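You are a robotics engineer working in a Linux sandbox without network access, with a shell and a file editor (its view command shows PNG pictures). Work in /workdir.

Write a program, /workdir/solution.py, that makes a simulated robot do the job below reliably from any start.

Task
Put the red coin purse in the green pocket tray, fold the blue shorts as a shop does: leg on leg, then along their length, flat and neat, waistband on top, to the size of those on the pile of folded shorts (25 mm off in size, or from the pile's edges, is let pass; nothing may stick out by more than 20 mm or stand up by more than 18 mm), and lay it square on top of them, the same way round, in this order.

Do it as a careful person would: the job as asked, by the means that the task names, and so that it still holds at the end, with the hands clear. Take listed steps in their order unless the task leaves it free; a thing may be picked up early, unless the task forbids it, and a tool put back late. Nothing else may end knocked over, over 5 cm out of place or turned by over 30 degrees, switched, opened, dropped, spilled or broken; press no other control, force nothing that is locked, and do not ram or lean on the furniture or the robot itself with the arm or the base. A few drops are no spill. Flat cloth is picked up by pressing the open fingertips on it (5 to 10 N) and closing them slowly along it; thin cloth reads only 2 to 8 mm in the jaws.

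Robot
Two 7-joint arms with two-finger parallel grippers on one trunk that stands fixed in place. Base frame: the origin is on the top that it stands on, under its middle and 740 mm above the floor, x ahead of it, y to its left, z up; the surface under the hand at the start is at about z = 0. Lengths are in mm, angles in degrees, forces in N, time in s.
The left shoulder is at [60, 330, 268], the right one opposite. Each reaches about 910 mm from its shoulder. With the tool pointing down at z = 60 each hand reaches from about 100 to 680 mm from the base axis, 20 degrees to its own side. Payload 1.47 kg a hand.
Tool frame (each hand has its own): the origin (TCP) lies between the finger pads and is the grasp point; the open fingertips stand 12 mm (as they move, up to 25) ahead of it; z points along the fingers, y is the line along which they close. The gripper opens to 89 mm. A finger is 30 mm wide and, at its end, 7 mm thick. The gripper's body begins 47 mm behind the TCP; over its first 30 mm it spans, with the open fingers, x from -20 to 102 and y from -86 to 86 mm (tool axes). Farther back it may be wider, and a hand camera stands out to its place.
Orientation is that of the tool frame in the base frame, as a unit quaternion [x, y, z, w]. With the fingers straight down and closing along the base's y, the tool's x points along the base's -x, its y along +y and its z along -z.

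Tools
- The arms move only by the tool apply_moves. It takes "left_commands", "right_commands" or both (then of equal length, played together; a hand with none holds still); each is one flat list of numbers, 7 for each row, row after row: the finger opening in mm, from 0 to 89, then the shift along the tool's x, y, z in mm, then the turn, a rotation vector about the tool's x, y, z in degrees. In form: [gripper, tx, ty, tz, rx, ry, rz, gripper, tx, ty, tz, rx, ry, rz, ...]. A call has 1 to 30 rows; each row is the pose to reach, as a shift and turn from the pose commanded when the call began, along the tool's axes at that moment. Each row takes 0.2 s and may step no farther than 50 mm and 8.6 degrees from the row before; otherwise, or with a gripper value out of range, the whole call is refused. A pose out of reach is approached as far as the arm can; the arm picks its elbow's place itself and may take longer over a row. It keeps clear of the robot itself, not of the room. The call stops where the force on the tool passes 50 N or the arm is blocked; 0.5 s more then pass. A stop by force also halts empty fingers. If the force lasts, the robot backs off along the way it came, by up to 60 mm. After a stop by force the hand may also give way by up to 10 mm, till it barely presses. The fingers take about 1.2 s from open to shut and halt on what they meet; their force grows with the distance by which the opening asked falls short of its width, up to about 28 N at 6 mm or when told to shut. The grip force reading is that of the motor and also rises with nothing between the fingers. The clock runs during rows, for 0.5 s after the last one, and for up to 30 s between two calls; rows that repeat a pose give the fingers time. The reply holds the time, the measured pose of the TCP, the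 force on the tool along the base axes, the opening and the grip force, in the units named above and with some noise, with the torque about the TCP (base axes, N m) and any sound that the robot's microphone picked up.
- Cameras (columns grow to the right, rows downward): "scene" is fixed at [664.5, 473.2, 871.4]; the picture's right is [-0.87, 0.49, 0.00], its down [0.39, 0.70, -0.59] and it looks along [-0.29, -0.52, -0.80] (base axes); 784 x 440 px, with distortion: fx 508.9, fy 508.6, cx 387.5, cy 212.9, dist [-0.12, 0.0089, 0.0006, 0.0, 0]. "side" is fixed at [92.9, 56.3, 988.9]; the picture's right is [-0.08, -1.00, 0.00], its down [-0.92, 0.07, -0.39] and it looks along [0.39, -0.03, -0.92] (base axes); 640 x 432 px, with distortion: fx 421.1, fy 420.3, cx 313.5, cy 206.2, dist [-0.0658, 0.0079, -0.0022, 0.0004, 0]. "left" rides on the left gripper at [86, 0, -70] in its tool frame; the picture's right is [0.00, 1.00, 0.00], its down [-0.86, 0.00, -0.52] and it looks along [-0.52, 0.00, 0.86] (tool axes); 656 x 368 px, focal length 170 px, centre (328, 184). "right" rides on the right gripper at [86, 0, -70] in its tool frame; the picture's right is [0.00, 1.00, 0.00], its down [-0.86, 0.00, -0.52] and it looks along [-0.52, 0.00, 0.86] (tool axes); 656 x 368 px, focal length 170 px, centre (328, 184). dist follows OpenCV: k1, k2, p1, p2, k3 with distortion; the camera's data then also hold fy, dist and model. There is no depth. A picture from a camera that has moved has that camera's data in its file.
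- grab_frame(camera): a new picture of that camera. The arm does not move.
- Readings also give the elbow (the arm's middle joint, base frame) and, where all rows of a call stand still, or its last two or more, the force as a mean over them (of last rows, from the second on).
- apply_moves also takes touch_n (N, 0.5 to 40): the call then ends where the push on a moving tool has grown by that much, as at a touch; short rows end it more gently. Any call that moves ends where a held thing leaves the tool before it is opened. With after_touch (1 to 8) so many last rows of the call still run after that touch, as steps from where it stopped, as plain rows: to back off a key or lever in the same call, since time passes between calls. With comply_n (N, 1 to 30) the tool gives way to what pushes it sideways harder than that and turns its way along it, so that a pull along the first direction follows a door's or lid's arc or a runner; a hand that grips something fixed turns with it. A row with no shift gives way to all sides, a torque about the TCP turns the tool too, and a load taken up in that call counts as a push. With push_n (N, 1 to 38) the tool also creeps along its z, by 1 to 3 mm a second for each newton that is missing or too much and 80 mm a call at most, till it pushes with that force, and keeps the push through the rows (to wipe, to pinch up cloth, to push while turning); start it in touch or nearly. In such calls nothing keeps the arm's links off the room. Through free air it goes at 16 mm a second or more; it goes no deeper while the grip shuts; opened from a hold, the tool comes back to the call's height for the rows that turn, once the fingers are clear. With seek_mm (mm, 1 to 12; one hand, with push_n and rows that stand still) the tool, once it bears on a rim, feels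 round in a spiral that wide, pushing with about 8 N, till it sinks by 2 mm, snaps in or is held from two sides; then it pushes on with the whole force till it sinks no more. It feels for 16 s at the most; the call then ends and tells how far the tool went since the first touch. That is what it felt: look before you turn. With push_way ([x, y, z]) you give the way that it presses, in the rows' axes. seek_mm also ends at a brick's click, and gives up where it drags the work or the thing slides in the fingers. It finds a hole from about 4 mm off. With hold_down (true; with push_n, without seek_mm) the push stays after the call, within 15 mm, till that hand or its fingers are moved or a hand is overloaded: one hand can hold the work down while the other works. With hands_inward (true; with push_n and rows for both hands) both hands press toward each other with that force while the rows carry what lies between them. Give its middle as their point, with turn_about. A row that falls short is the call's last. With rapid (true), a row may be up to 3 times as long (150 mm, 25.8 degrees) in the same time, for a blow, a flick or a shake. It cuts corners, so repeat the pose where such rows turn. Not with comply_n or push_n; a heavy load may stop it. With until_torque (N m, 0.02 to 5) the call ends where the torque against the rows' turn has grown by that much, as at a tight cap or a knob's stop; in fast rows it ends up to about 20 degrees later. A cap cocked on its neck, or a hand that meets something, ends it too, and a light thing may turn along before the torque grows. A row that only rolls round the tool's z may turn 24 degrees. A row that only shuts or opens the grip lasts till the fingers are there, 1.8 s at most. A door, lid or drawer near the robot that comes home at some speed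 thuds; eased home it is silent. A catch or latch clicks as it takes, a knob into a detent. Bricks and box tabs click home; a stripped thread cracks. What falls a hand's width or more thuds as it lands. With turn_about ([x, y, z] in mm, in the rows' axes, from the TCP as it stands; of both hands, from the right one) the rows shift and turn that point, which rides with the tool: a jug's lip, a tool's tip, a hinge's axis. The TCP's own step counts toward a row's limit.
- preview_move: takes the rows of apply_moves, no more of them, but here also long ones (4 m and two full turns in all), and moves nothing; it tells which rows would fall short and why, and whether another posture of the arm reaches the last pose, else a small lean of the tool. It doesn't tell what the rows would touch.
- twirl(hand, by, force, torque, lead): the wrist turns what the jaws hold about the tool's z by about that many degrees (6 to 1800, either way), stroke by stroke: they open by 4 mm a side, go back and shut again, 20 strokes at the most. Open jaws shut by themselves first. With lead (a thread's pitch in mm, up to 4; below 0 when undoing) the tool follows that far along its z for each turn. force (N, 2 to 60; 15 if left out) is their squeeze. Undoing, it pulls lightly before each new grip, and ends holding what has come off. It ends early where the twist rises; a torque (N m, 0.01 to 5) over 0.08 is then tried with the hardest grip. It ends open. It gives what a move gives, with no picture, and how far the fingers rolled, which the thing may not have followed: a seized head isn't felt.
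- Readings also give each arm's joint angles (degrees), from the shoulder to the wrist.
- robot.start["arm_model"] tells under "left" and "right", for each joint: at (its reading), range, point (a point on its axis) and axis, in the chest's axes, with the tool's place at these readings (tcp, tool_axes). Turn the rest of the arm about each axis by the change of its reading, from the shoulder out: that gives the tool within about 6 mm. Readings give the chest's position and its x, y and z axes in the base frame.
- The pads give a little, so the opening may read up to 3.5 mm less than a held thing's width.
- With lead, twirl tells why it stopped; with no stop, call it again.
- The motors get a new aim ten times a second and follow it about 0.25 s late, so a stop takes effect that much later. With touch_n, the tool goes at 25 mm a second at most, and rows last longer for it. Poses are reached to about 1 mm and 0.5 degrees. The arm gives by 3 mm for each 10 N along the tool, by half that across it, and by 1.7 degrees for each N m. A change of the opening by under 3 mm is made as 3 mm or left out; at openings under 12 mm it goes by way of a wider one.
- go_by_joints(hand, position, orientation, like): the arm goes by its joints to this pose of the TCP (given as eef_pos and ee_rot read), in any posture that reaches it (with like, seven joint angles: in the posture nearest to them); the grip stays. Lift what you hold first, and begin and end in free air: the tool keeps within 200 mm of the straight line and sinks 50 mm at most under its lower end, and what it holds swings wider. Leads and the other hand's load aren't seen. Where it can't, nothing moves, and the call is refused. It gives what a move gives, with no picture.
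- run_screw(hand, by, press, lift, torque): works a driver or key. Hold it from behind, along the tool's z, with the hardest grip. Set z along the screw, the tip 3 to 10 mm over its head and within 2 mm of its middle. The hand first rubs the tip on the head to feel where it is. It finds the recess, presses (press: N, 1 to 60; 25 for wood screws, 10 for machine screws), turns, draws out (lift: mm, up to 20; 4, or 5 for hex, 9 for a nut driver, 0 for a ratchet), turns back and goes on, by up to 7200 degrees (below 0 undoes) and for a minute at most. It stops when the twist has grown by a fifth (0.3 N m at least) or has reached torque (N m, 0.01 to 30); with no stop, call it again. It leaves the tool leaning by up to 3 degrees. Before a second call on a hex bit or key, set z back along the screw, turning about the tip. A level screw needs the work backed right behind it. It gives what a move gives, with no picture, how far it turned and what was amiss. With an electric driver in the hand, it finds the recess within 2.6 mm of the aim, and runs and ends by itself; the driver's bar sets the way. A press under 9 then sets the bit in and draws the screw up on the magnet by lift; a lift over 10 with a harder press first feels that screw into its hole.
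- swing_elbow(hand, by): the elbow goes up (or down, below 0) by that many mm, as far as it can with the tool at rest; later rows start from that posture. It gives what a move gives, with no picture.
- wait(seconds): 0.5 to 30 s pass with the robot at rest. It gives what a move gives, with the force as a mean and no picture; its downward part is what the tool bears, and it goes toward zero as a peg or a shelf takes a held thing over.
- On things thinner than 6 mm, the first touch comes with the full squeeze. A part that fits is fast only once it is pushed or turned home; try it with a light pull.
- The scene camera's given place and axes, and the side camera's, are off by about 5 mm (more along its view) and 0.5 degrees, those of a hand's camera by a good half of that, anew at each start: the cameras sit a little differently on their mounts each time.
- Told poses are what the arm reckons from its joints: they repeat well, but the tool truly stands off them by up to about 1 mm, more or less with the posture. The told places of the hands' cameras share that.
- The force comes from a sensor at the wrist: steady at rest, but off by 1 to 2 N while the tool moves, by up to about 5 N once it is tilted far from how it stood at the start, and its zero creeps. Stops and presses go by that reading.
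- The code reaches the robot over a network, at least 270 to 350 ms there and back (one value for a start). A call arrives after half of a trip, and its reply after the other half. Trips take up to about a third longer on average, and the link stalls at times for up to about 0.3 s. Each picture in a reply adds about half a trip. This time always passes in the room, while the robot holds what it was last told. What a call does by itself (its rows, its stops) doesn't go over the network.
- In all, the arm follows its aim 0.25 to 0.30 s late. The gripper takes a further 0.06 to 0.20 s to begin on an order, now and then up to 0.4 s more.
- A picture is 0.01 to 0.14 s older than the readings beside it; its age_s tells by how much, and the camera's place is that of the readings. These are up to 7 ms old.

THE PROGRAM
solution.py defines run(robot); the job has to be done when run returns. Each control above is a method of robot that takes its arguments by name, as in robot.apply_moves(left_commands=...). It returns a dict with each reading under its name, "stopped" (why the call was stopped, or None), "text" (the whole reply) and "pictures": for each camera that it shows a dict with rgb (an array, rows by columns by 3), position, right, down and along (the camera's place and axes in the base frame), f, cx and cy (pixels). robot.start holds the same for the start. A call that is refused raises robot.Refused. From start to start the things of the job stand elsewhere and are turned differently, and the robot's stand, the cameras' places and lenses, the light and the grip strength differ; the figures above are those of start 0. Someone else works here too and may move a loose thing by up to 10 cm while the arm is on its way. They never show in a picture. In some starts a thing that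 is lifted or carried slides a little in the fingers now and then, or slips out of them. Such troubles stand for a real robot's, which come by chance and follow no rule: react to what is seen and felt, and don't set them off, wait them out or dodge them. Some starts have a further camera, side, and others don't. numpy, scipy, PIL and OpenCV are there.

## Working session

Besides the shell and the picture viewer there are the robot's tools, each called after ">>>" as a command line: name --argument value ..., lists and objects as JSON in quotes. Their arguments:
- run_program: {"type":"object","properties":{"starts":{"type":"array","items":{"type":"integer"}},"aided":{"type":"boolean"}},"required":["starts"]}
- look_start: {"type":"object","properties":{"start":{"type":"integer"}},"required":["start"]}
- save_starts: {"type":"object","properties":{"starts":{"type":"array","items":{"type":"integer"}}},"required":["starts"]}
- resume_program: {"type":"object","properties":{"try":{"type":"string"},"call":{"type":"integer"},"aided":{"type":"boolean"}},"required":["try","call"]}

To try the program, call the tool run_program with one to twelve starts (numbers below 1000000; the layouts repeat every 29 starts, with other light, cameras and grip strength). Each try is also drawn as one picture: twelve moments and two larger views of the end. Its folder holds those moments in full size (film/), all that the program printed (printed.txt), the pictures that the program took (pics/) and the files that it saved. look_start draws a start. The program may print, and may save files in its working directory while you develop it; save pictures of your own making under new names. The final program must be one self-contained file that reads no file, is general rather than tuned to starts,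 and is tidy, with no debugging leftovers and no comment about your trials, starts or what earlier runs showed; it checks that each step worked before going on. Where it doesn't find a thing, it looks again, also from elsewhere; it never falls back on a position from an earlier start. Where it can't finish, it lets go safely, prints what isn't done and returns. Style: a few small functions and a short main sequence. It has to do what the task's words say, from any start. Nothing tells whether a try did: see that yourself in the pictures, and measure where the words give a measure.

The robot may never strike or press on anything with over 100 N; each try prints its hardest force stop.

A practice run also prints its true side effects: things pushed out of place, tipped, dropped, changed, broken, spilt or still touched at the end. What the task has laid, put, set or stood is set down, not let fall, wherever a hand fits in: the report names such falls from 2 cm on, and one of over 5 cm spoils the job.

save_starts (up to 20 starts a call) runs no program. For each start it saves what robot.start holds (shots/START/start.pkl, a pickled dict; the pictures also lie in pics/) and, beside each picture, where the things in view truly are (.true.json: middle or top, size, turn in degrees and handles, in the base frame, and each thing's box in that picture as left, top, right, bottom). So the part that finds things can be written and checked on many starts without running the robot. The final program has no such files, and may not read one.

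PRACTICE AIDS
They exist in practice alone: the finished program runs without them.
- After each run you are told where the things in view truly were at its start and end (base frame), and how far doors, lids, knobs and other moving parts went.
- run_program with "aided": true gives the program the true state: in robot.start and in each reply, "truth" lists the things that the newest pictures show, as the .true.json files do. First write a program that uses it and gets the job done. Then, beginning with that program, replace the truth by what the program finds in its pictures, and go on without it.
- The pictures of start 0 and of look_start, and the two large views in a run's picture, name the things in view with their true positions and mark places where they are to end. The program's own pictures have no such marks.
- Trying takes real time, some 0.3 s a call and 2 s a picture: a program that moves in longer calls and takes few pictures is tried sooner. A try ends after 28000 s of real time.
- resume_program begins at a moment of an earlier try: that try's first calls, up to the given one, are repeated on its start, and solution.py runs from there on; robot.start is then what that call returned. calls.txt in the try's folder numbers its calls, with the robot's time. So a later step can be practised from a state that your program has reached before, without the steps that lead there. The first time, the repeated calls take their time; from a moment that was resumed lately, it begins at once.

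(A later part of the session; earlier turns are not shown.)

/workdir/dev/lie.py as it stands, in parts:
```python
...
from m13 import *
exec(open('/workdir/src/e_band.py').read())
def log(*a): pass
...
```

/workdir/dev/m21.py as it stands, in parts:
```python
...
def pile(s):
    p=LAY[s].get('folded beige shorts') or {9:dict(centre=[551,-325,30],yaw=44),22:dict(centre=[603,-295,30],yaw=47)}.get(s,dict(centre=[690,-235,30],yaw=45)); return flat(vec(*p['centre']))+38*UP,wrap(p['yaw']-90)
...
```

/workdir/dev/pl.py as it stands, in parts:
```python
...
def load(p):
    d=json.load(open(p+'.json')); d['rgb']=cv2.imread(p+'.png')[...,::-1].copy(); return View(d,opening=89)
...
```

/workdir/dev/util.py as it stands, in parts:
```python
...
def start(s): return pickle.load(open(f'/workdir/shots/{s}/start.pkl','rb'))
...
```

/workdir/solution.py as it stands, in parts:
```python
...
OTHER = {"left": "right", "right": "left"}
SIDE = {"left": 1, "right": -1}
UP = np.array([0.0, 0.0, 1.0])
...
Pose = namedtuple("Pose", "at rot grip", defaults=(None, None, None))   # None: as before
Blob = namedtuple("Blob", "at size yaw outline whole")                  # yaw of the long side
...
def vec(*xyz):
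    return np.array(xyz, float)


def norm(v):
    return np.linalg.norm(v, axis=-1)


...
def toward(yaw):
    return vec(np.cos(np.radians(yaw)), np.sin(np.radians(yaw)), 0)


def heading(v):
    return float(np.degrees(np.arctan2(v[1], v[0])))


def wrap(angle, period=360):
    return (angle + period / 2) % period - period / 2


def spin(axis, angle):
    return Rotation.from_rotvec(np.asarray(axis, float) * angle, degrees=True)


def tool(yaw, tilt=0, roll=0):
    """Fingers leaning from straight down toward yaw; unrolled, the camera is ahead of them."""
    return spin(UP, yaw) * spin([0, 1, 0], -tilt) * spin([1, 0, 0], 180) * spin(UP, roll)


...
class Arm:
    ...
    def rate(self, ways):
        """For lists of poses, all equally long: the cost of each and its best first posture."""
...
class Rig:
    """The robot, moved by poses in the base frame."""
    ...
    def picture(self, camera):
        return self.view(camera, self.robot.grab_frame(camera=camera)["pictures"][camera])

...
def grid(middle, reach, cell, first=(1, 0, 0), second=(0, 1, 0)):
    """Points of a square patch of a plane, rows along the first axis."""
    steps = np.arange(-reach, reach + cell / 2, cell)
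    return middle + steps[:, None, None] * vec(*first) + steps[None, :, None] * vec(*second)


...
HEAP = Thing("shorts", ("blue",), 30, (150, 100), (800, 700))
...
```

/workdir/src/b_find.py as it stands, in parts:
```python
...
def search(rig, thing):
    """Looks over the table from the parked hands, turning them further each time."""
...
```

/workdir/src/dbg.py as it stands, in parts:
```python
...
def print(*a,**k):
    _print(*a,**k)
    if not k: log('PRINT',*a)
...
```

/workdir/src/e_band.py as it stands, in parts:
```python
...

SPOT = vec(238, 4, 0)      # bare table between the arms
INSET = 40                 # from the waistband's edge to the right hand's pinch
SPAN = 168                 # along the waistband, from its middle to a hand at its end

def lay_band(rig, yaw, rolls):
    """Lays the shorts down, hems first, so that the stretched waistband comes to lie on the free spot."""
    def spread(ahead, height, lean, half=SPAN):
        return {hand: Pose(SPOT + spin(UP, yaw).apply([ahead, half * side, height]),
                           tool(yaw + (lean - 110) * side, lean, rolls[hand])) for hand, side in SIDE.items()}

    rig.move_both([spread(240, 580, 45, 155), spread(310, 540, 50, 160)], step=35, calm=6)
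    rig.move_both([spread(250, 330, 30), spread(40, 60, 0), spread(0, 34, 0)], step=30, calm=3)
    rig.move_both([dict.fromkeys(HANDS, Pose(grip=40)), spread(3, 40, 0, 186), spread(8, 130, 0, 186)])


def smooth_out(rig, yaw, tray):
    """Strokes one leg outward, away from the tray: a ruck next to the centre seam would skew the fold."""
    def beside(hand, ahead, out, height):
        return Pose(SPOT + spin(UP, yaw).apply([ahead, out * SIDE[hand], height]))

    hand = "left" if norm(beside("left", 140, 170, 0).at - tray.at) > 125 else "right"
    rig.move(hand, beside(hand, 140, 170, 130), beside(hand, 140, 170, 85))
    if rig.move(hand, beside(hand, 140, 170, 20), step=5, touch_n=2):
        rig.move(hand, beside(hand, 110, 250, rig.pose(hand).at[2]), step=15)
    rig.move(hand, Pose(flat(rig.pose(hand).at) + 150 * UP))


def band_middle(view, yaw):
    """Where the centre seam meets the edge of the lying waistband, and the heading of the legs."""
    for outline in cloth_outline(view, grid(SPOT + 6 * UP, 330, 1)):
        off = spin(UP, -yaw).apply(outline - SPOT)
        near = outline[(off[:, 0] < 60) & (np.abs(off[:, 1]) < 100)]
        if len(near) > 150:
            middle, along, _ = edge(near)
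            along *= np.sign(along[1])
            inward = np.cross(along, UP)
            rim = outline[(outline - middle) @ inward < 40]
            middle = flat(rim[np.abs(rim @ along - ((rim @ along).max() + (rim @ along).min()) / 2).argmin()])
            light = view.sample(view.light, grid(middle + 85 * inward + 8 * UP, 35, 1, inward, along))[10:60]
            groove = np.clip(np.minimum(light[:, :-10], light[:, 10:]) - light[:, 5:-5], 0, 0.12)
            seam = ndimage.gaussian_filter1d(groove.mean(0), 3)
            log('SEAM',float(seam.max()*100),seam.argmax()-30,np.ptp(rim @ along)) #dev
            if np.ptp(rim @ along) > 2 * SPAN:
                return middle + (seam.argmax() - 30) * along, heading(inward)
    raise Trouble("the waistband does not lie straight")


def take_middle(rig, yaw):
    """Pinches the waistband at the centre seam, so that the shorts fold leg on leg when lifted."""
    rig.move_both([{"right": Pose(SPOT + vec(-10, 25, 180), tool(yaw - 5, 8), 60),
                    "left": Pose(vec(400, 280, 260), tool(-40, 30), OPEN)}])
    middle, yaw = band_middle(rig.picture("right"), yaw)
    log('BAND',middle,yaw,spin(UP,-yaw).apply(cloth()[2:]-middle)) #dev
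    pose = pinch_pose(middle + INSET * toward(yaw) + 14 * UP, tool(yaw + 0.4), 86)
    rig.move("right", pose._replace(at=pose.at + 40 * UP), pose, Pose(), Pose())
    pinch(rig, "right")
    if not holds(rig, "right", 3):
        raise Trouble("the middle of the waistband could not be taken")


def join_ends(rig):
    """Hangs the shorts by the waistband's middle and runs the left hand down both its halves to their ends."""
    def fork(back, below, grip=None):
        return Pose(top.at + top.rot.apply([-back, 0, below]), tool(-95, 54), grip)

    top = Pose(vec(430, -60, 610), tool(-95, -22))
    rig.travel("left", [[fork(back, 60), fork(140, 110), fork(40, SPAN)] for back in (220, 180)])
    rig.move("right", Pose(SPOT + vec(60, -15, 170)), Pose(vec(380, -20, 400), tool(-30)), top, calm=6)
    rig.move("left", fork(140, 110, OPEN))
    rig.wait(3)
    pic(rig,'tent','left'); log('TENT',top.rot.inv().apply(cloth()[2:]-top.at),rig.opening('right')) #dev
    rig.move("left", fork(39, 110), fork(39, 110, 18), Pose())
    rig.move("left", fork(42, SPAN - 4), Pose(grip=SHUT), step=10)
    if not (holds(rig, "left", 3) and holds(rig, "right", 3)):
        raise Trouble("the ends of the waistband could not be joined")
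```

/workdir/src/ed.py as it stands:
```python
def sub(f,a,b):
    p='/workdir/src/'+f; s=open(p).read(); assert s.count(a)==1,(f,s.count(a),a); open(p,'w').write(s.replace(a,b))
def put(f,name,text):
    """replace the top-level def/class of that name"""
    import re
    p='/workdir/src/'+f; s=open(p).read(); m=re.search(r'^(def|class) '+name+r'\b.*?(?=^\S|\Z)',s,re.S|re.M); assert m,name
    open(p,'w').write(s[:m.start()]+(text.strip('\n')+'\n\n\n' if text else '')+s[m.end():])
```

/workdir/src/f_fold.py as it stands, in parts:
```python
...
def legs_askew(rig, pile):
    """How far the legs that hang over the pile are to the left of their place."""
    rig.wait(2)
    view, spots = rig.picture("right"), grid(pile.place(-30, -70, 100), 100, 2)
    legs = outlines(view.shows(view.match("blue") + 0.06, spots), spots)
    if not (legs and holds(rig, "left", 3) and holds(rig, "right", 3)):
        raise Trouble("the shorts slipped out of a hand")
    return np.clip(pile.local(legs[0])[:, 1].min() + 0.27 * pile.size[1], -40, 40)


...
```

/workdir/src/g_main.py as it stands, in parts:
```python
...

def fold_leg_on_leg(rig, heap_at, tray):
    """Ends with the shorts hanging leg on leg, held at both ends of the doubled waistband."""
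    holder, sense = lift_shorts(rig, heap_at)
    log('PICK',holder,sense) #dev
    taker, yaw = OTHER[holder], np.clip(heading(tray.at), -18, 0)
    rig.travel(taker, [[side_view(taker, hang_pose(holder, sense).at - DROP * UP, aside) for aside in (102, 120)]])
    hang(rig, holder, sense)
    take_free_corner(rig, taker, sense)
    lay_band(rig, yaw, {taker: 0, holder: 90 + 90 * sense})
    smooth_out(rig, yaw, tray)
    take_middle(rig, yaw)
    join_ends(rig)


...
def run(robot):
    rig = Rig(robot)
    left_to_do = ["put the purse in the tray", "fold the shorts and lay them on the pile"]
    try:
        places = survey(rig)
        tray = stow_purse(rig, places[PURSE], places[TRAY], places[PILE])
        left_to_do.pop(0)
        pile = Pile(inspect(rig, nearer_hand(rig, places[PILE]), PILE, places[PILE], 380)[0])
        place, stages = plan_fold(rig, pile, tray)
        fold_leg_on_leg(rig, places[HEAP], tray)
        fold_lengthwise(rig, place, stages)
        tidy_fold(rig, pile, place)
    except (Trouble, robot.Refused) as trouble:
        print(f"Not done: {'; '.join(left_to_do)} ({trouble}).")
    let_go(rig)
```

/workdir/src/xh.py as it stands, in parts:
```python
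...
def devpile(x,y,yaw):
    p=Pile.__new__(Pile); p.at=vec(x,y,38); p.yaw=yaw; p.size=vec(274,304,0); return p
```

View /workdir/dev/a.png

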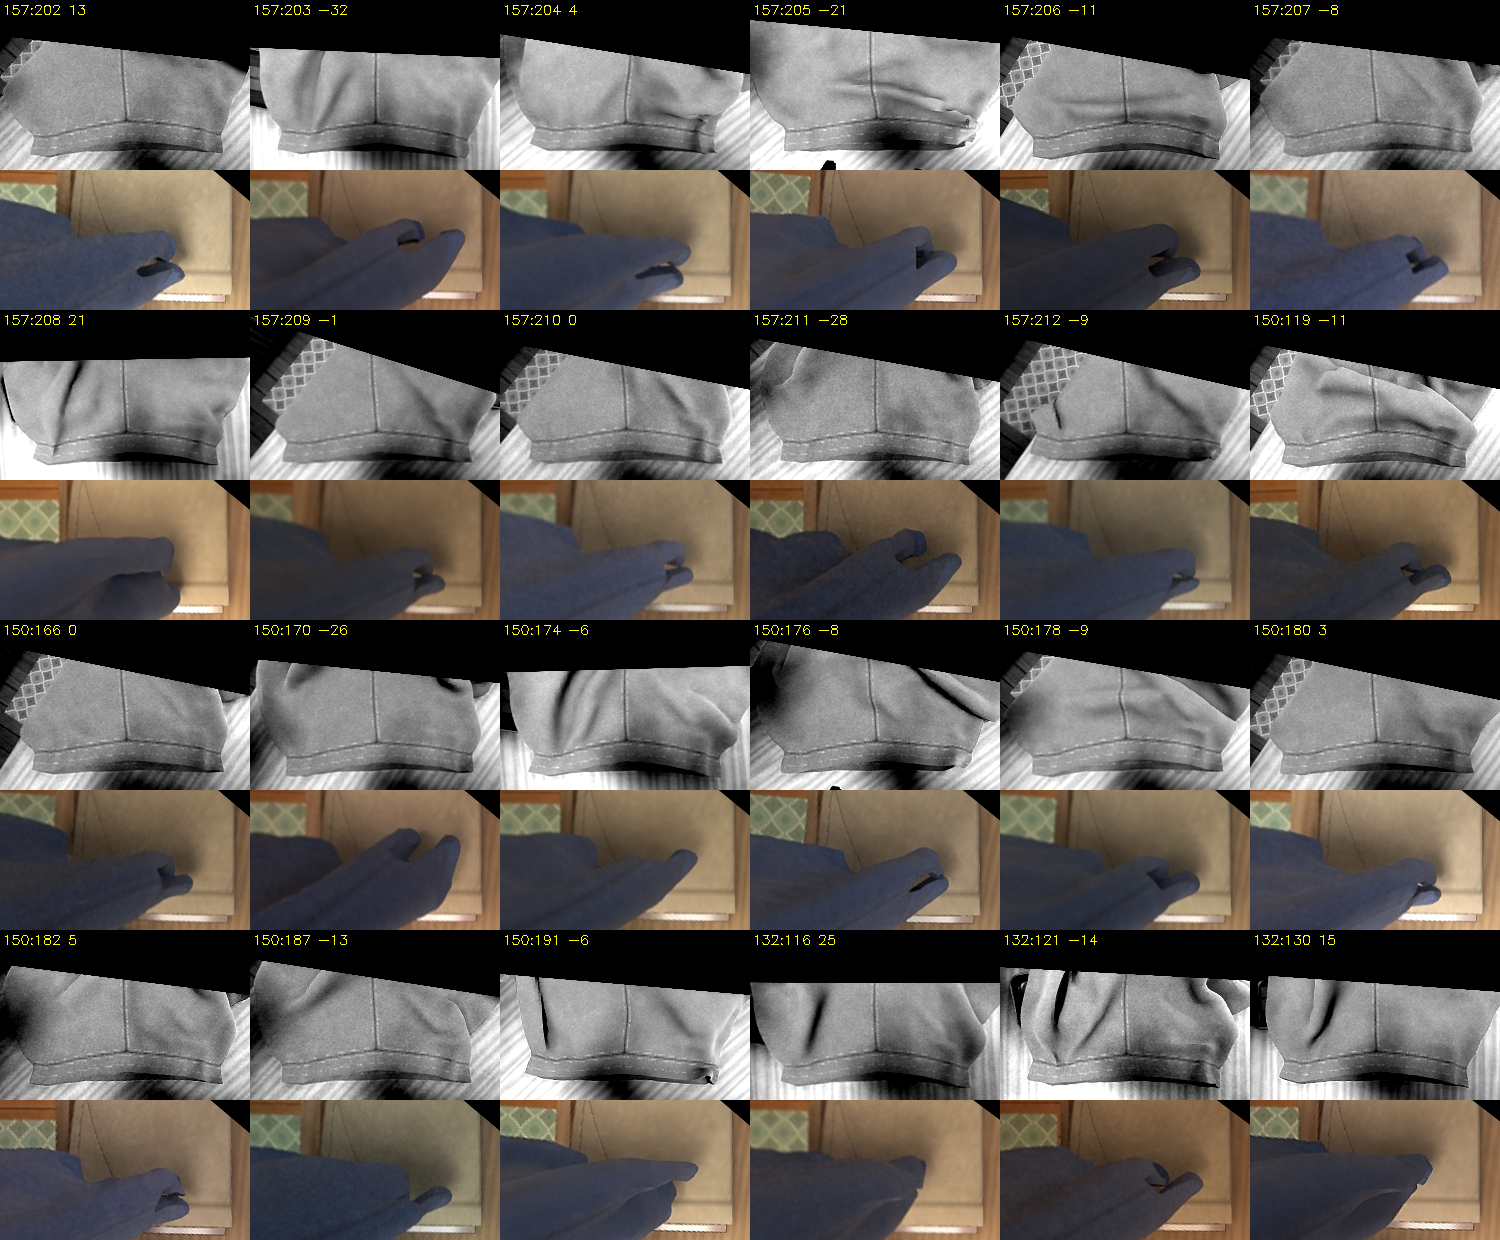

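```bash
cd /workdir/dev; python3 un.py 500 3 first 157_start203 157_start208 150_start174 156_start174 132_start116 132_start121 >/dev/null 2>&1; python3 - <<'E'
import cv2,numpy as np
a=cv2.imread('/workdir/dev/a.png'); l=cv2.cvtColor(a,cv2.COLOR_BGR2LAB); l[...,0]=cv2.createCLAHE(3,(9,6)).apply(l[...,0]); cv2.imwrite('/workdir/dev/a.png',cv2.cvtColor(l,cv2.COLOR_LAB2BGR)); print(a.shape)
E
sed -n '/^def hold_band/,/^def draw_out/p;/^def fold_lengthwise/,/^def flatten/p' ../runs/132_start116/solution.py | head -80
```

```text
(1000, 1500, 3)
def hold_band(rig, middle, end, pitch, lean=62):
    """Both hands with the folded waistband between two places, its legs pitched ahead from straight down."""
    yaw = heading(end - middle) - 90
    frame = spin(UP, yaw) * spin([1, 0, 0], np.degrees(np.arcsin((end - middle)[2] / norm(end - middle))))
    splay = np.clip(rig.bearing("left", end) + 12 - yaw, 5, 45)     # keeps the left wrist from locking straight
    left = frame * spin([0, 1, 0], -pitch) * tool(90, splay, 180)
    right = frame * tool(80, lean, 180 - min(90, pitch * 72 / lean))
    return {"right": Pose(middle + right.apply([INSET, 0, 0]), right), "left": Pose(end + left.apply([0, 0, 12]), left)}


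def upright(pile, bend, skew, pitch, lift=0):
    """The waistband when the legs lie in place up to a line across the pile and the rest hangs above that line."""
    hinge, arc = vec(bend, 0, 0), np.radians(pitch)
    curve = vec(42 * np.sin(arc) + 25 * (1 - np.cos(arc)), 0, 42 * (1 - np.cos(arc)) + 25 * (arc - np.sin(arc)))
    unfolded = vec(1.5 * pile.size[0] + 42, 15 - pile.size[1] / 2, 0) + [[0, 0, 0], [0, HOLD, 0]]
    return *(spin(toward(90 - skew), -90).apply(unfolded - hinge) + hinge - curve + lift * UP), pitch


def fold_stages(pile, hand, lack):
    """Poses that lay the legs away from the robot and bring the waistband back, for a hand that lacks some reach."""
    def level(x, z, *angles):
        return vec(x, 15 - pile.size[1] / 2, z), vec(x + 2, 15 + HOLD - pile.size[1] / 2, z), *angles

    far, short, stages = pile.size[0] / 2, vec(max(lack - SPARE, 0), 0, 0), []
    lays = [upright(pile, *how) for how in ((far - 200, 15, 105, 55), (far - 200, 15, 105), (35, 13, 97), (far - 5, 0, 90))]
    for middle, end, *angles in lays + [level(15, 175, 80), level(-30, 135, 74), level(-70, 95, 66, 52),
                                        level(4 - far, 46, 52, 42), level(2 - far, 34, 52, 42)]:
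        tight, free = (end, middle) if hand == "left" else (middle, end)
        tight[0] = min(tight[0], far - 82 - min(lack, SPARE))
        free[0] = min(free[0], tight[0] + 50)
        centre, half = (middle + end) / 2 - short, (end - middle) / norm(end - middle) * HOLD / 2
        stages.append((pile.place(*centre - half), pile.place(*centre + half), *angles))
    return stages


def draw_out(rig, hand):
```

View /workdir/dev/a.png

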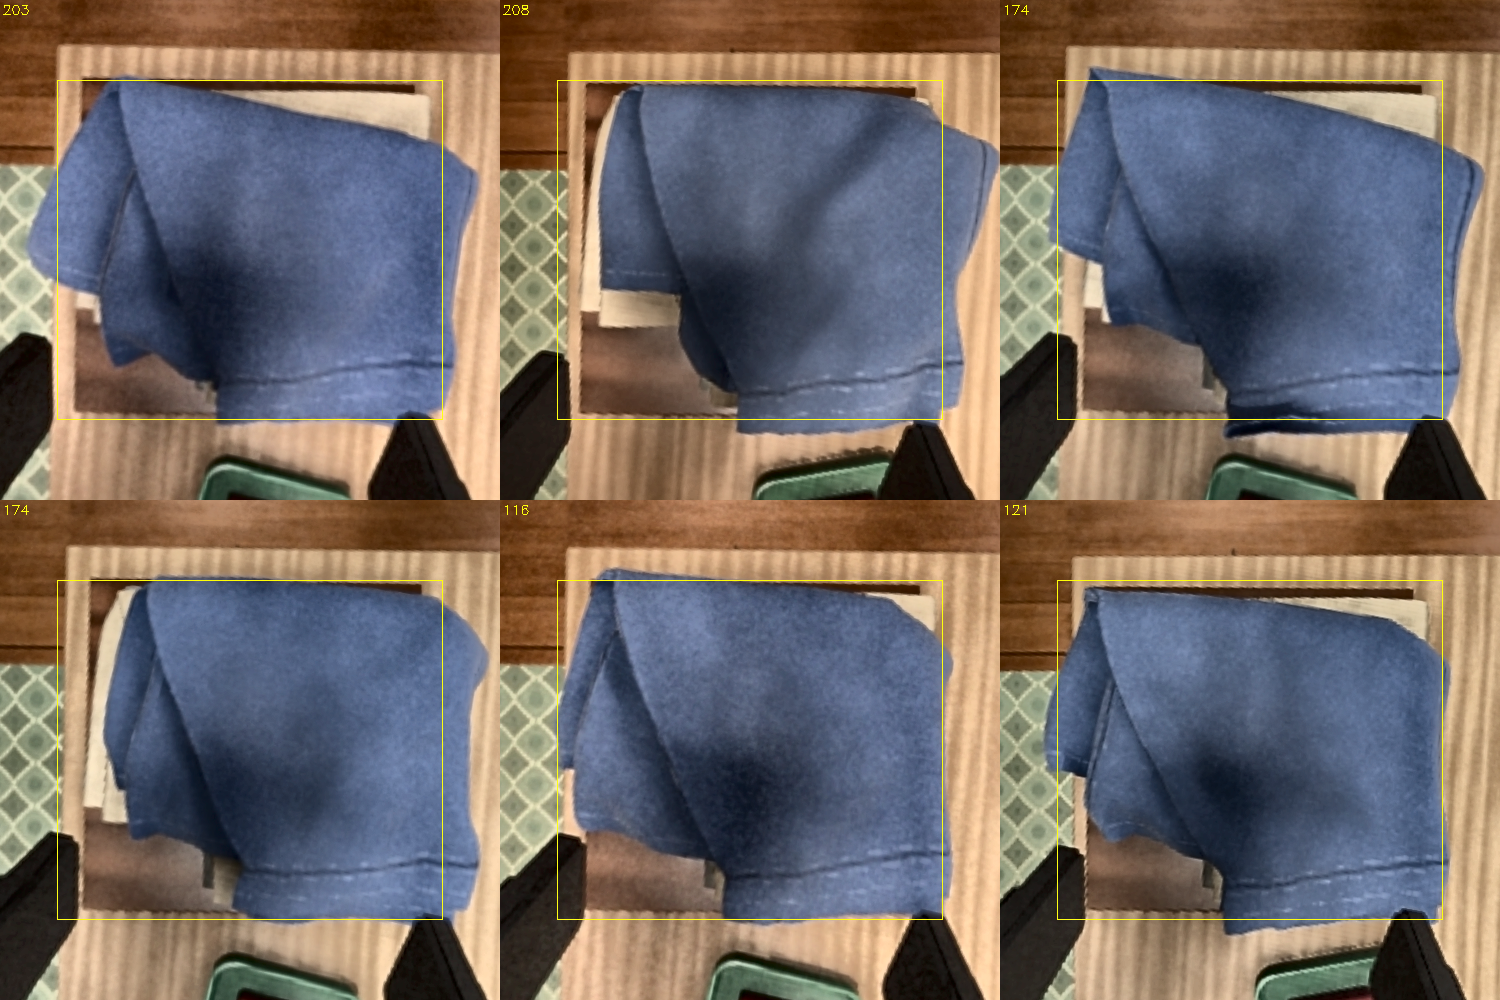

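```bash
cd /workdir/src; tail -n 25 x31.py x32.py x33.py | cut -c1-220; cat /tmp/pf.py
```

```text
==> x31.py <==
def run(robot):
    rig=resume(robot); log('ST',rig.opening('right')); pic(rig,'st','right'); z=rig.pose('right').at
    for k in range(3):
        if V==0:
            rig.move('right',Pose(grip=43),Pose(grip=86),push_n=7); pic(rig,'st','right')
            rig.move('right',Pose(z+14*UP)); pinch(rig,'right')
        if V==1:
            rig.move('right',Pose(z+6*UP),Pose(grip=60),Pose()); pic(rig,'st','right')
            rig.move('right',Pose(z+3*UP),Pose(grip=SHUT))
        log('ST',rig.opening('right')); pic(rig,'st','right')
        if rig.opening('right')<6.8: break
    join_ends(rig); p=rig.pose('left'); log('WTOOL',p.rot.inv().apply(cloth()[2:]-p.at),rig.opening('left'))

==> x32.py <==
DEPTH=44
def join2(rig):
    def fork(back, below, grip=None, tilt=70):
        return Pose(top.at + top.rot.apply([-back, 0, below]), tool(-95, tilt), grip)
    top = Pose(vec(430, -60, 610), tool(-95, -22))
    rig.travel("left", [[fork(back, 60, None, 54), fork(140, 110), fork(-40, SPAN)] for back in (220, 180)])
    rig.move("right", Pose(SPOT + vec(60, -15, 170)), Pose(vec(380, -20, 400), tool(-30)), top, calm=6)
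    rig.move("left", fork(140, 110, OPEN))
    rig.wait(3)
    pic(rig,'tent','left'); log('TENT',top.rot.inv().apply(cloth()[2:]-top.at),rig.opening('right'))
    rig.move("left", fork(5, 110), fork(5, 110, 18), Pose())
    rig.move("left", fork(0, SPAN - 20), fork(-PUSH, SPAN - 8), step=10); pic(rig,'st','left')
    rig.move("left", Pose(grip=SHUT)); pic(rig,'st','left')
def run(robot):
    rig=resume(robot); z=rig.pose('right').at; pile=devpile(697,-255,-43.7)
    if V:
        rig.move('right',Pose(z+6*UP),Pose(grip=60),Pose()); rig.move('right',Pose(z+1*UP),Pose(grip=SHUT))
    join2(rig); p=rig.pose('left'); log('WTOOL',p.rot.inv().apply(cloth()[2:]-p.at),rig.opening('left'))
    rock(rig); rig.move_both(fold_stages(rig,pile,'left',20)[:1],calm=8); rig.wait(2); pic(rig,'sc','scene','right'); result(rig,pile,'HANG')

==> x33.py <==
def wt(rig,tag):
    pic(rig,'x','scene'); p=rig.pose('left'); log('WTOOL',tag,p.rot.inv().apply(cloth()[2:]-p.at),rig.opening('left'))
def fork(back, below, grip=None, tilt=70):
    return Pose(top.at + top.rot.apply([-back, 0, below]), tool(-95, tilt), grip)
top = Pose(vec(430, -60, 610), tool(-95, -22))
def tent(rig):
    rig.move("left", fork(140, 110, OPEN,54)); rig.wait(2)
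    pic(rig,'tent','left'); log('TENT',top.rot.inv().apply(cloth()[2:]-top.at),rig.opening('right'))
def run(robot):
    rig=resume(robot); z=rig.pose('right').at; pile=devpile(697,-255,-43.7)
    if V:
        rig.move('right',Pose(z+6*UP),Pose(grip=60),Pose()); rig.move('right',Pose(z+1*UP),Pose(grip=SHUT))
    rig.travel("left", [[fork(back, 60, None, 54), fork(140, 110), fork(-40, SPAN)] for back in (220, 180)])
    rig.move("right", *LIFT, top, calm=6)
    tent(rig)
    rig.move("left", fork(5, 110), fork(5, 110, 18), Pose())
    rig.move("left", fork(0, SPAN - 20), fork(-PUSH, SPAN - 14), step=10); wt(rig,'in')
    rig.move("left", fork(30, SPAN - 4,None,54), step=10); wt(rig,'out')
    tent(rig)
import sys,pickle,json,glob,time
exec(open('/workdir/solution.py').read().split('# ================= development')[0])
class R: start=pickle.load(open('/workdir/shots/0/start.pkl','rb'))
rig=Rig(R); L=[]
def log(*a): L[:]=a
for s in [int(a) for a in sys.argv[1:]] or range(29):
    T={}
    for f in glob.glob(f'/workdir/shots/{s}/pics/*.true.json')+glob.glob(f'/workdir/shots/{s+29}/pics/*.true.json'):
        j=json.load(open(f))
        for t in j if isinstance(j,list) else j['things']: T[t['name']]=t
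    if 'folded beige shorts' not in T or 'green pocket tray' not in T: continue
    b,t=T['folded beige shorts'],T['green pocket tray']; p=devpile(*b['centre'][:2],wrap(b['yaw']-90))
    o=vec(*t['centre'])+spin(UP,t['yaw']).apply([[x,y,0] for x in (-55,0,55) for y in (-70,0,70)]); t0=time.time()
    try: pl,st=plan_fold(rig,p,Blob(None,None,0,o,True))
    except Trouble as e: print(s,e); continue
    print(s,L[4].round().astype(int),L[5],*[int(rig.arms[h].rate([[k[h]] for k in st])[0].max()) for h in HANDS],'%.0fs'%(time.time()-t0),end='; ')
```

View /workdir/runs/157_start201/film.png

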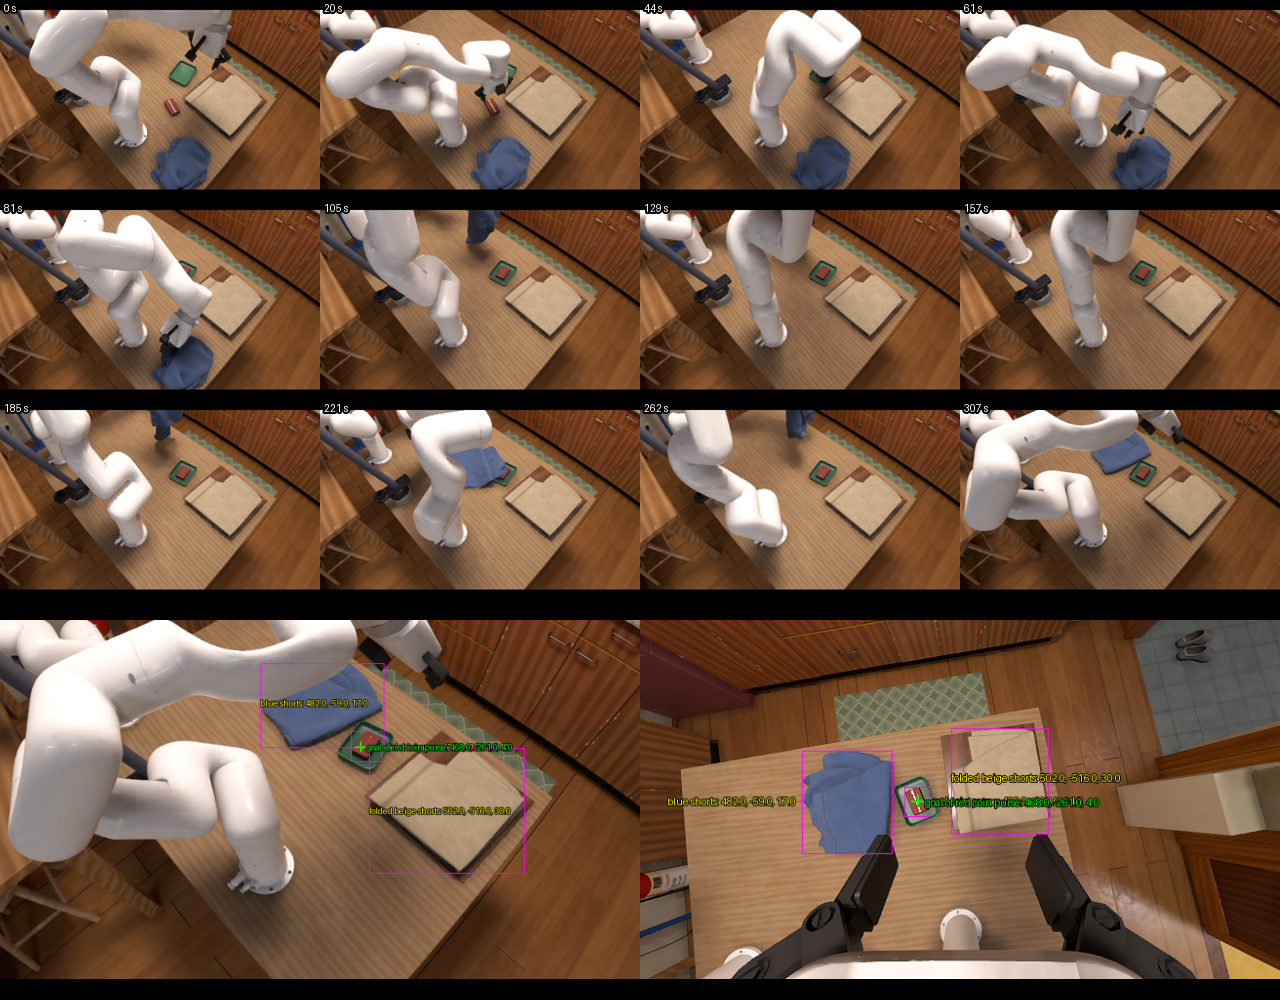

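```bash
cd /workdir/dev; cat > dl.py <<'E'
import glob,re,json,numpy as np,collections
R=collections.defaultdict(list)
for d in sorted(glob.glob('/workdir/runs/*_start*')):
    try: t=open(d+'/log.txt').read()
    except OSError: continue
    n=int(d.split('/')[-1][:3]); s=int(re.search(r'start(\d+)',d)[1])
    g=lambda k:(lambda m:[float(x) for x in re.findall(r'-?\d+\.?\d*',m[0])] if m else None)(re.findall(r'^'+k+r' (.*)$',t,re.M))
    b,w,h=g('BAND'),g('WTOOL'),g('HANG')
    if n<100 or not(b and w and h) or 'PICK' not in t: continue
    Z=np.array(w[1:10]).reshape(3,3); m=re.search(r'smooth_out (\w)',t)
    R[s%29].append('%d%s:%d/%d'%(n,m[1] if m else '',Z[1,2]-Z[0,2],h[1]-h[4]))
for k in sorted(R):
    T={}
    for f in glob.glob(f'/workdir/shots/{k}/pics/*.true.json'):
        j=json.load(open(f))
        for t in j if isinstance(j,list) else j['things']: T[t['name']]=t
    print(k,*[[int(x) for x in T[n]['centre'][:2]] for n in ('green pocket tray','folded beige shorts') if n in T],*R[k])
E
python3 dl.py
```

```text
0 [364, 203] [619, 225] 108:12/-38 124R:-35/42 132R:-5/-16 150R:-34/-69 156R:-11/-15
1 [370, 121] [517, -83] 124R:10/-73 145R:-3/-12
2 [438, 50] [599, -144] 108:-13/10 124L:0/-2 136L:1/-11 150L:4/10
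3 [454, -200] [655, -358] 102:29/-82 108:-17/13 124L:12/-53 132L:-10/-3 138L:11/-34 145L:-9/-9 150L:2/-30
4 [521, -79] [664, -282] 102:30/-90 108:24/-64 136L:-12/9 150L:2/-48
5 [370, 157] [619, 233] 102:37/-118 132R:12/-42
6 [374, -154] [582, -308] 102:4/3 108:9/-25 124L:-15/17 136L:-10/-2 150L:8/5
7 [422, -88] [586, -278] 102:9/-32 108:-18/37 132L:-2/4 138L:-9/-2
8 [415, -25] [635, -178] 102:27/-74 108:2/25 124L:-14/25 132L:-7/5 150L:-5/12
9 [370, -146] 124L:-3/-40 132L:-10/18 145L:-3/-5
10 [441, -101] [632, -239] 102:26/-64 108:6/-34 136L:-19/6
11 [377, -142] [580, -292] 108:-18/24 132L:-1/-20 145L:-21/38
12 [463, -66] [666, -202] 108:0/-14 136L:-3/-9
13 [471, -53] [655, -219] 124L:4/-12 136L:19/-81 138L:21/-69 145L:-8/-16 150L:2/-41
14 [382, 175] [617, 209] 132R:-9/-7 138R:-23/37
15 [392, -136] [562, -313] 145L:-13/24
16 [238, 429] [422, 592] 150L:12/-19 156L:31/-87
17 [370, 65] [519, -139] 124R:-12/-30 132R:4/-19 136R:-3/-20 138R:4/-19 150R:9/-14
19 [383, -159] [571, -310] 145L:-30/46
20 [377, -142] [596, -276] 145L:-13/-3
21 [498, -175] [653, -359] 136L:-5/12 138L:-4/-3 145L:-5/-24 150L:-4/-1 156L:0/-34 156L:-23/-23
22 [429, -101] 102:16/-42 138L:-14/14 145L:-10/-3 156L:-44/38
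23 [383, 177] [617, 227] 156R:20/-51
24 [411, -134] [600, -291] 124L:-17/43
25 [471, -113] 124L:-16/6 132L:20/-66 136L:19/-78 138L:5/-44 145L:-2/-11 156L:14/-47
26 [437, -25] [582, -220] 124L:-20/34 132L:-19/36 138L:5/-45 156L:7/-15
27 [468, -261] [502, -516] 150L:38/-68
28 [475, -46] [636, -254] 145L:-14/9
```

```bash
cd /workdir/src; grep -h "INSET \* toward" ../runs/{132_start116,138_start159,145_start119}/solution.py; cat > /tmp/e.py <<'E'
import sys; sys.path.insert(0,'/workdir/src'); sys.dont_write_bytecode=True
from ed import *
f='e_band.py'
sub(f,'''SPOT = vec(238, 4, 0)      # bare table between the arms
''','''Spot = namedtuple("Spot", "at yaw")                             # the waistband's middle and the legs' heading
SPOTS = Spot(vec(238, 4, 0), 0), Spot(vec(305, -115, 0), -12)   # where both hands can lay it down
''')
sub(f,'''def lay_band(rig, yaw, rolls):
    """Lays the shorts down, hems first, so that the stretched waistband comes to lie on the free spot."""
    def spread(ahead, height, lean, half=SPAN):
        return {hand: Pose(SPOT + spin(UP, yaw).apply([ahead, half * side, height]),
                           tool(yaw + (lean - 110) * side, lean, rolls[hand])) for hand, side in SIDE.items()}
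''','''def choose_spot(tray, pile):
    """Where to spread the shorts: beside the tray and the pile if there is room, else evenly over them."""
    for spot in SPOTS:
        if (np.abs(([tray.at, pile.at] - spot.at) @ toward(spot.yaw + 90)) > [250, 350]).all():
            return spot
    return SPOTS[0]._replace(yaw=np.clip(heading(tray.at), -18, 0))


def lay_band(rig, spot, rolls):
    """Lays the shorts down, hems first, so that the stretched waistband comes to lie on the spot."""
    def spread(ahead, height, lean, half=SPAN):
        return {hand: Pose(spot.at + spin(UP, spot.yaw).apply([ahead, half * side, height]),
                           tool(spot.yaw + (lean - 110) * side, lean, rolls[hand])) for hand, side in SIDE.items()}
''')
sub(f,'def smooth_out(rig, yaw, tray):','def smooth_out(rig, spot, tray, pile):')
sub(f,'away from the tray: a ruck','away from tray and pile: a ruck')
sub(f,'Pose(SPOT + spin(UP, yaw).apply([ahead, out * SIDE[hand], height]))','Pose(spot.at + spin(UP, spot.yaw).apply([ahead, out * SIDE[hand], height]))')
sub(f,'''    hand = "left" if norm(beside("left", 140, 170, 0).at - tray.at) > 125 else "right"''','''    hand = "left" if (norm([tray.at, pile.at] - beside("left", 140, 170, 0).at) > [125, 280]).all() else "right"''')
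sub(f,'def band_middle(view, yaw):','def band_middle(view, spot):')
sub(f,'grid(SPOT + 6 * UP','grid(spot.at + 6 * UP')
sub(f,'spin(UP, -yaw).apply(outline - SPOT)','spin(UP, -spot.yaw).apply(outline - spot.at)')
sub(f,'def take_middle(rig, yaw):','def take_middle(rig, spot):')
sub(f,'Pose(SPOT + vec(-10, 25, 180), tool(yaw - 5, 8), 60)','Pose(spot.at + vec(-10, 25, 180), tool(spot.yaw - 5, 8), 60)')
sub(f,'band_middle(rig.picture("right"), yaw)','band_middle(rig.picture("right"), spot)')
sub(f,'def join_ends(rig):','def join_ends(rig, spot):')
sub(f,'Pose(SPOT + vec(60, -15, 170)), Pose(vec(380, -20, 400), tool(-30))','Pose(spot.at + vec(60, -15, 170)), Pose(spot.at + vec(142, -24, 400), tool(-30))')
f='g_main.py'
sub(f,'def fold_leg_on_leg(rig, heap_at, tray):','def fold_leg_on_leg(rig, heap_at, tray, pile):')
sub(f,'fold_leg_on_leg(rig, places[HEAP], tray)','fold_leg_on_leg(rig, places[HEAP], tray, pile)')
sub(f,'taker, yaw = OTHER[holder], np.clip(heading(tray.at), -18, 0)','taker, spot = OTHER[holder], choose_spot(tray, pile)')
sub(f,'lay_band(rig, yaw,','lay_band(rig, spot,')
sub(f,'smooth_out(rig, yaw, tray)','smooth_out(rig, spot, tray, pile)')
sub(f,'take_middle(rig, yaw)','take_middle(rig, spot)')
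sub(f,'join_ends(rig)','join_ends(rig, spot)')
sub('f_fold.py','0.27 * pile.size[1], -40, 40)','0.27 * pile.size[1], -40, 4)')
E
python3 /tmp/e.py; ./mk; cat > /tmp/sp.py <<'E'
import sys,pickle,json,glob,time
exec(open('/workdir/solution.py').read().split('# ================= development')[0])
class R: start=pickle.load(open('/workdir/shots/0/start.pkl','rb'))
rig=Rig(R)
for s in range(29):
    T={}
    for f in glob.glob(f'/workdir/shots/{s}/pics/*.true.json'):
        j=json.load(open(f))
        for t in j if isinstance(j,list) else j['things']: T[t['name']]=t
    if 'folded beige shorts' not in T or 'green pocket tray' not in T: continue
    b,t=T['folded beige shorts'],T['green pocket tray']; p=devpile(*b['centre'][:2],wrap(b['yaw']-90)); t=Blob(vec(*t['centre'][:2],19),0,0,0,0)
    sp=choose_spot(t,p); print(s,sp.at[:2],round(sp.yaw),norm([t.at,p.at]-sp.at-spin(UP,sp.yaw).apply([140,170,0])).round(),end='; ')
print()
for spot in SPOTS+(SPOTS[0]._replace(yaw=-18),):
  for hand,side in SIDE.items():
    for roll in (0,180):
        P=[Pose(spot.at+spin(UP,spot.yaw).apply([a,h*side,z]),tool(spot.yaw+(l-110)*side,l,roll)) for a,z,l,h in((240,580,45,155),(310,540,50,160),(250,330,30,168),(40,60,0,168),(0,34,0,168),(8,130,0,186),(110,25,0,250))]
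        print(spot.at,spot.yaw,hand,roll,rig.arms[hand].rate([[p] for p in P])[0].round())
E
python3 /tmp/sp.py
```

```text
    pose = pinch_pose(middle + INSET * toward(yaw) + 14 * UP, tool(yaw + 1), 86)
    pose = pinch_pose(middle + INSET * toward(yaw) + 14 * UP, tool(yaw + 1), 86)
    pose = pinch_pose(middle + INSET * toward(yaw) + 14 * UP, tool(yaw + 1), 86)
0 [ 305. -115.] -12 [214. 250.]; 1 [238.   4.] 0 [ 57. 295.]; 2 [238.   4.] 0 [139. 389.]; 3 [238.   4.] -18 [324. 535.]; 4 [238.   4.] -9 [260. 508.]; 5 [ 305. -115.] -12 [173. 257.]; 6 [238.   4.] -18 [281. 460.]; 7 [238.   4.] -12 [231. 457.]; 8 [238.   4.] -3 [193. 425.]; 10 [238.   4.] -13 [242. 438.]; 11 [238.   4.] -18 [269. 445.]; 12 [238.   4.] -8 [228. 445.]; 13 [238.   4.] -6 [224. 458.]; 14 [ 305. -115.] -12 [181. 236.]; 15 [238.   4.] -18 [261. 458.]; 16 [238.   4.] 0 [292. 422.]; 17 [238.   4.] 0 [111. 345.]; 18 [ 305. -115.] -12 [204. 248.]; 19 [238.   4.] -18 [285. 458.]; 20 [238.   4.] -18 [269. 436.]; 21 [238.   4.] -18 [307. 535.]; 23 [ 305. -115.] -12 [182. 251.]; 24 [238.   4.] -18 [257. 451.]; 26 [238.   4.] -3 [198. 434.]; 27 [238.   4.] 0 [445. 702.]; 28 [238.   4.] -6 [222. 481.]; 
[238.   4.   0.] 0 left 0 [1. 1. 1. 0. 3. 0. 5.]
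[238.   4.   0.] 0 left 180 [1. 1. 1. 1. 3. 1. 5.]
[238.   4.   0.] 0 right 0 [1. 1. 1. 0. 2. 0. 5.]
[238.   4.   0.] 0 right 180 [1. 1. 1. 1. 2. 1. 4.]
[ 305. -115.    0.] -12 left 0 [1. 1. 1. 0. 0. 0. 0.]
[ 305. -115.    0.] -12 left 180 [1. 2. 1. 0. 0. 0. 0.]
[ 305. -115.    0.] -12 right 0 [1. 1. 1. 1. 8. 1. 5.]
[ 305. -115.    0.] -12 right 180 [1. 1. 1. 1. 7. 0. 4.]
[238.   4.   0.] -18 left 0 [1. 1. 1. 0. 2. 0. 1.]
[238.   4.   0.] -18 left 180 [1. 2. 1. 0. 2. 0. 1.]
[238.   4.   0.] -18 right 0 [1. 1. 1. 3. 9. 2. 9.]
[238.   4.   0.] -18 right 180 [1. 1. 1. 3. 6. 2. 7.]
```

```bash
cd /workdir/src; sed -i 's/tool(yaw + 0.4)/tool(yaw + 1)/' e_band.py; ./fin; python3 ../dev/lint.py | grep -v '\[\]'; ./mk
```

```text
1062 ../solution.py
unused set()
```

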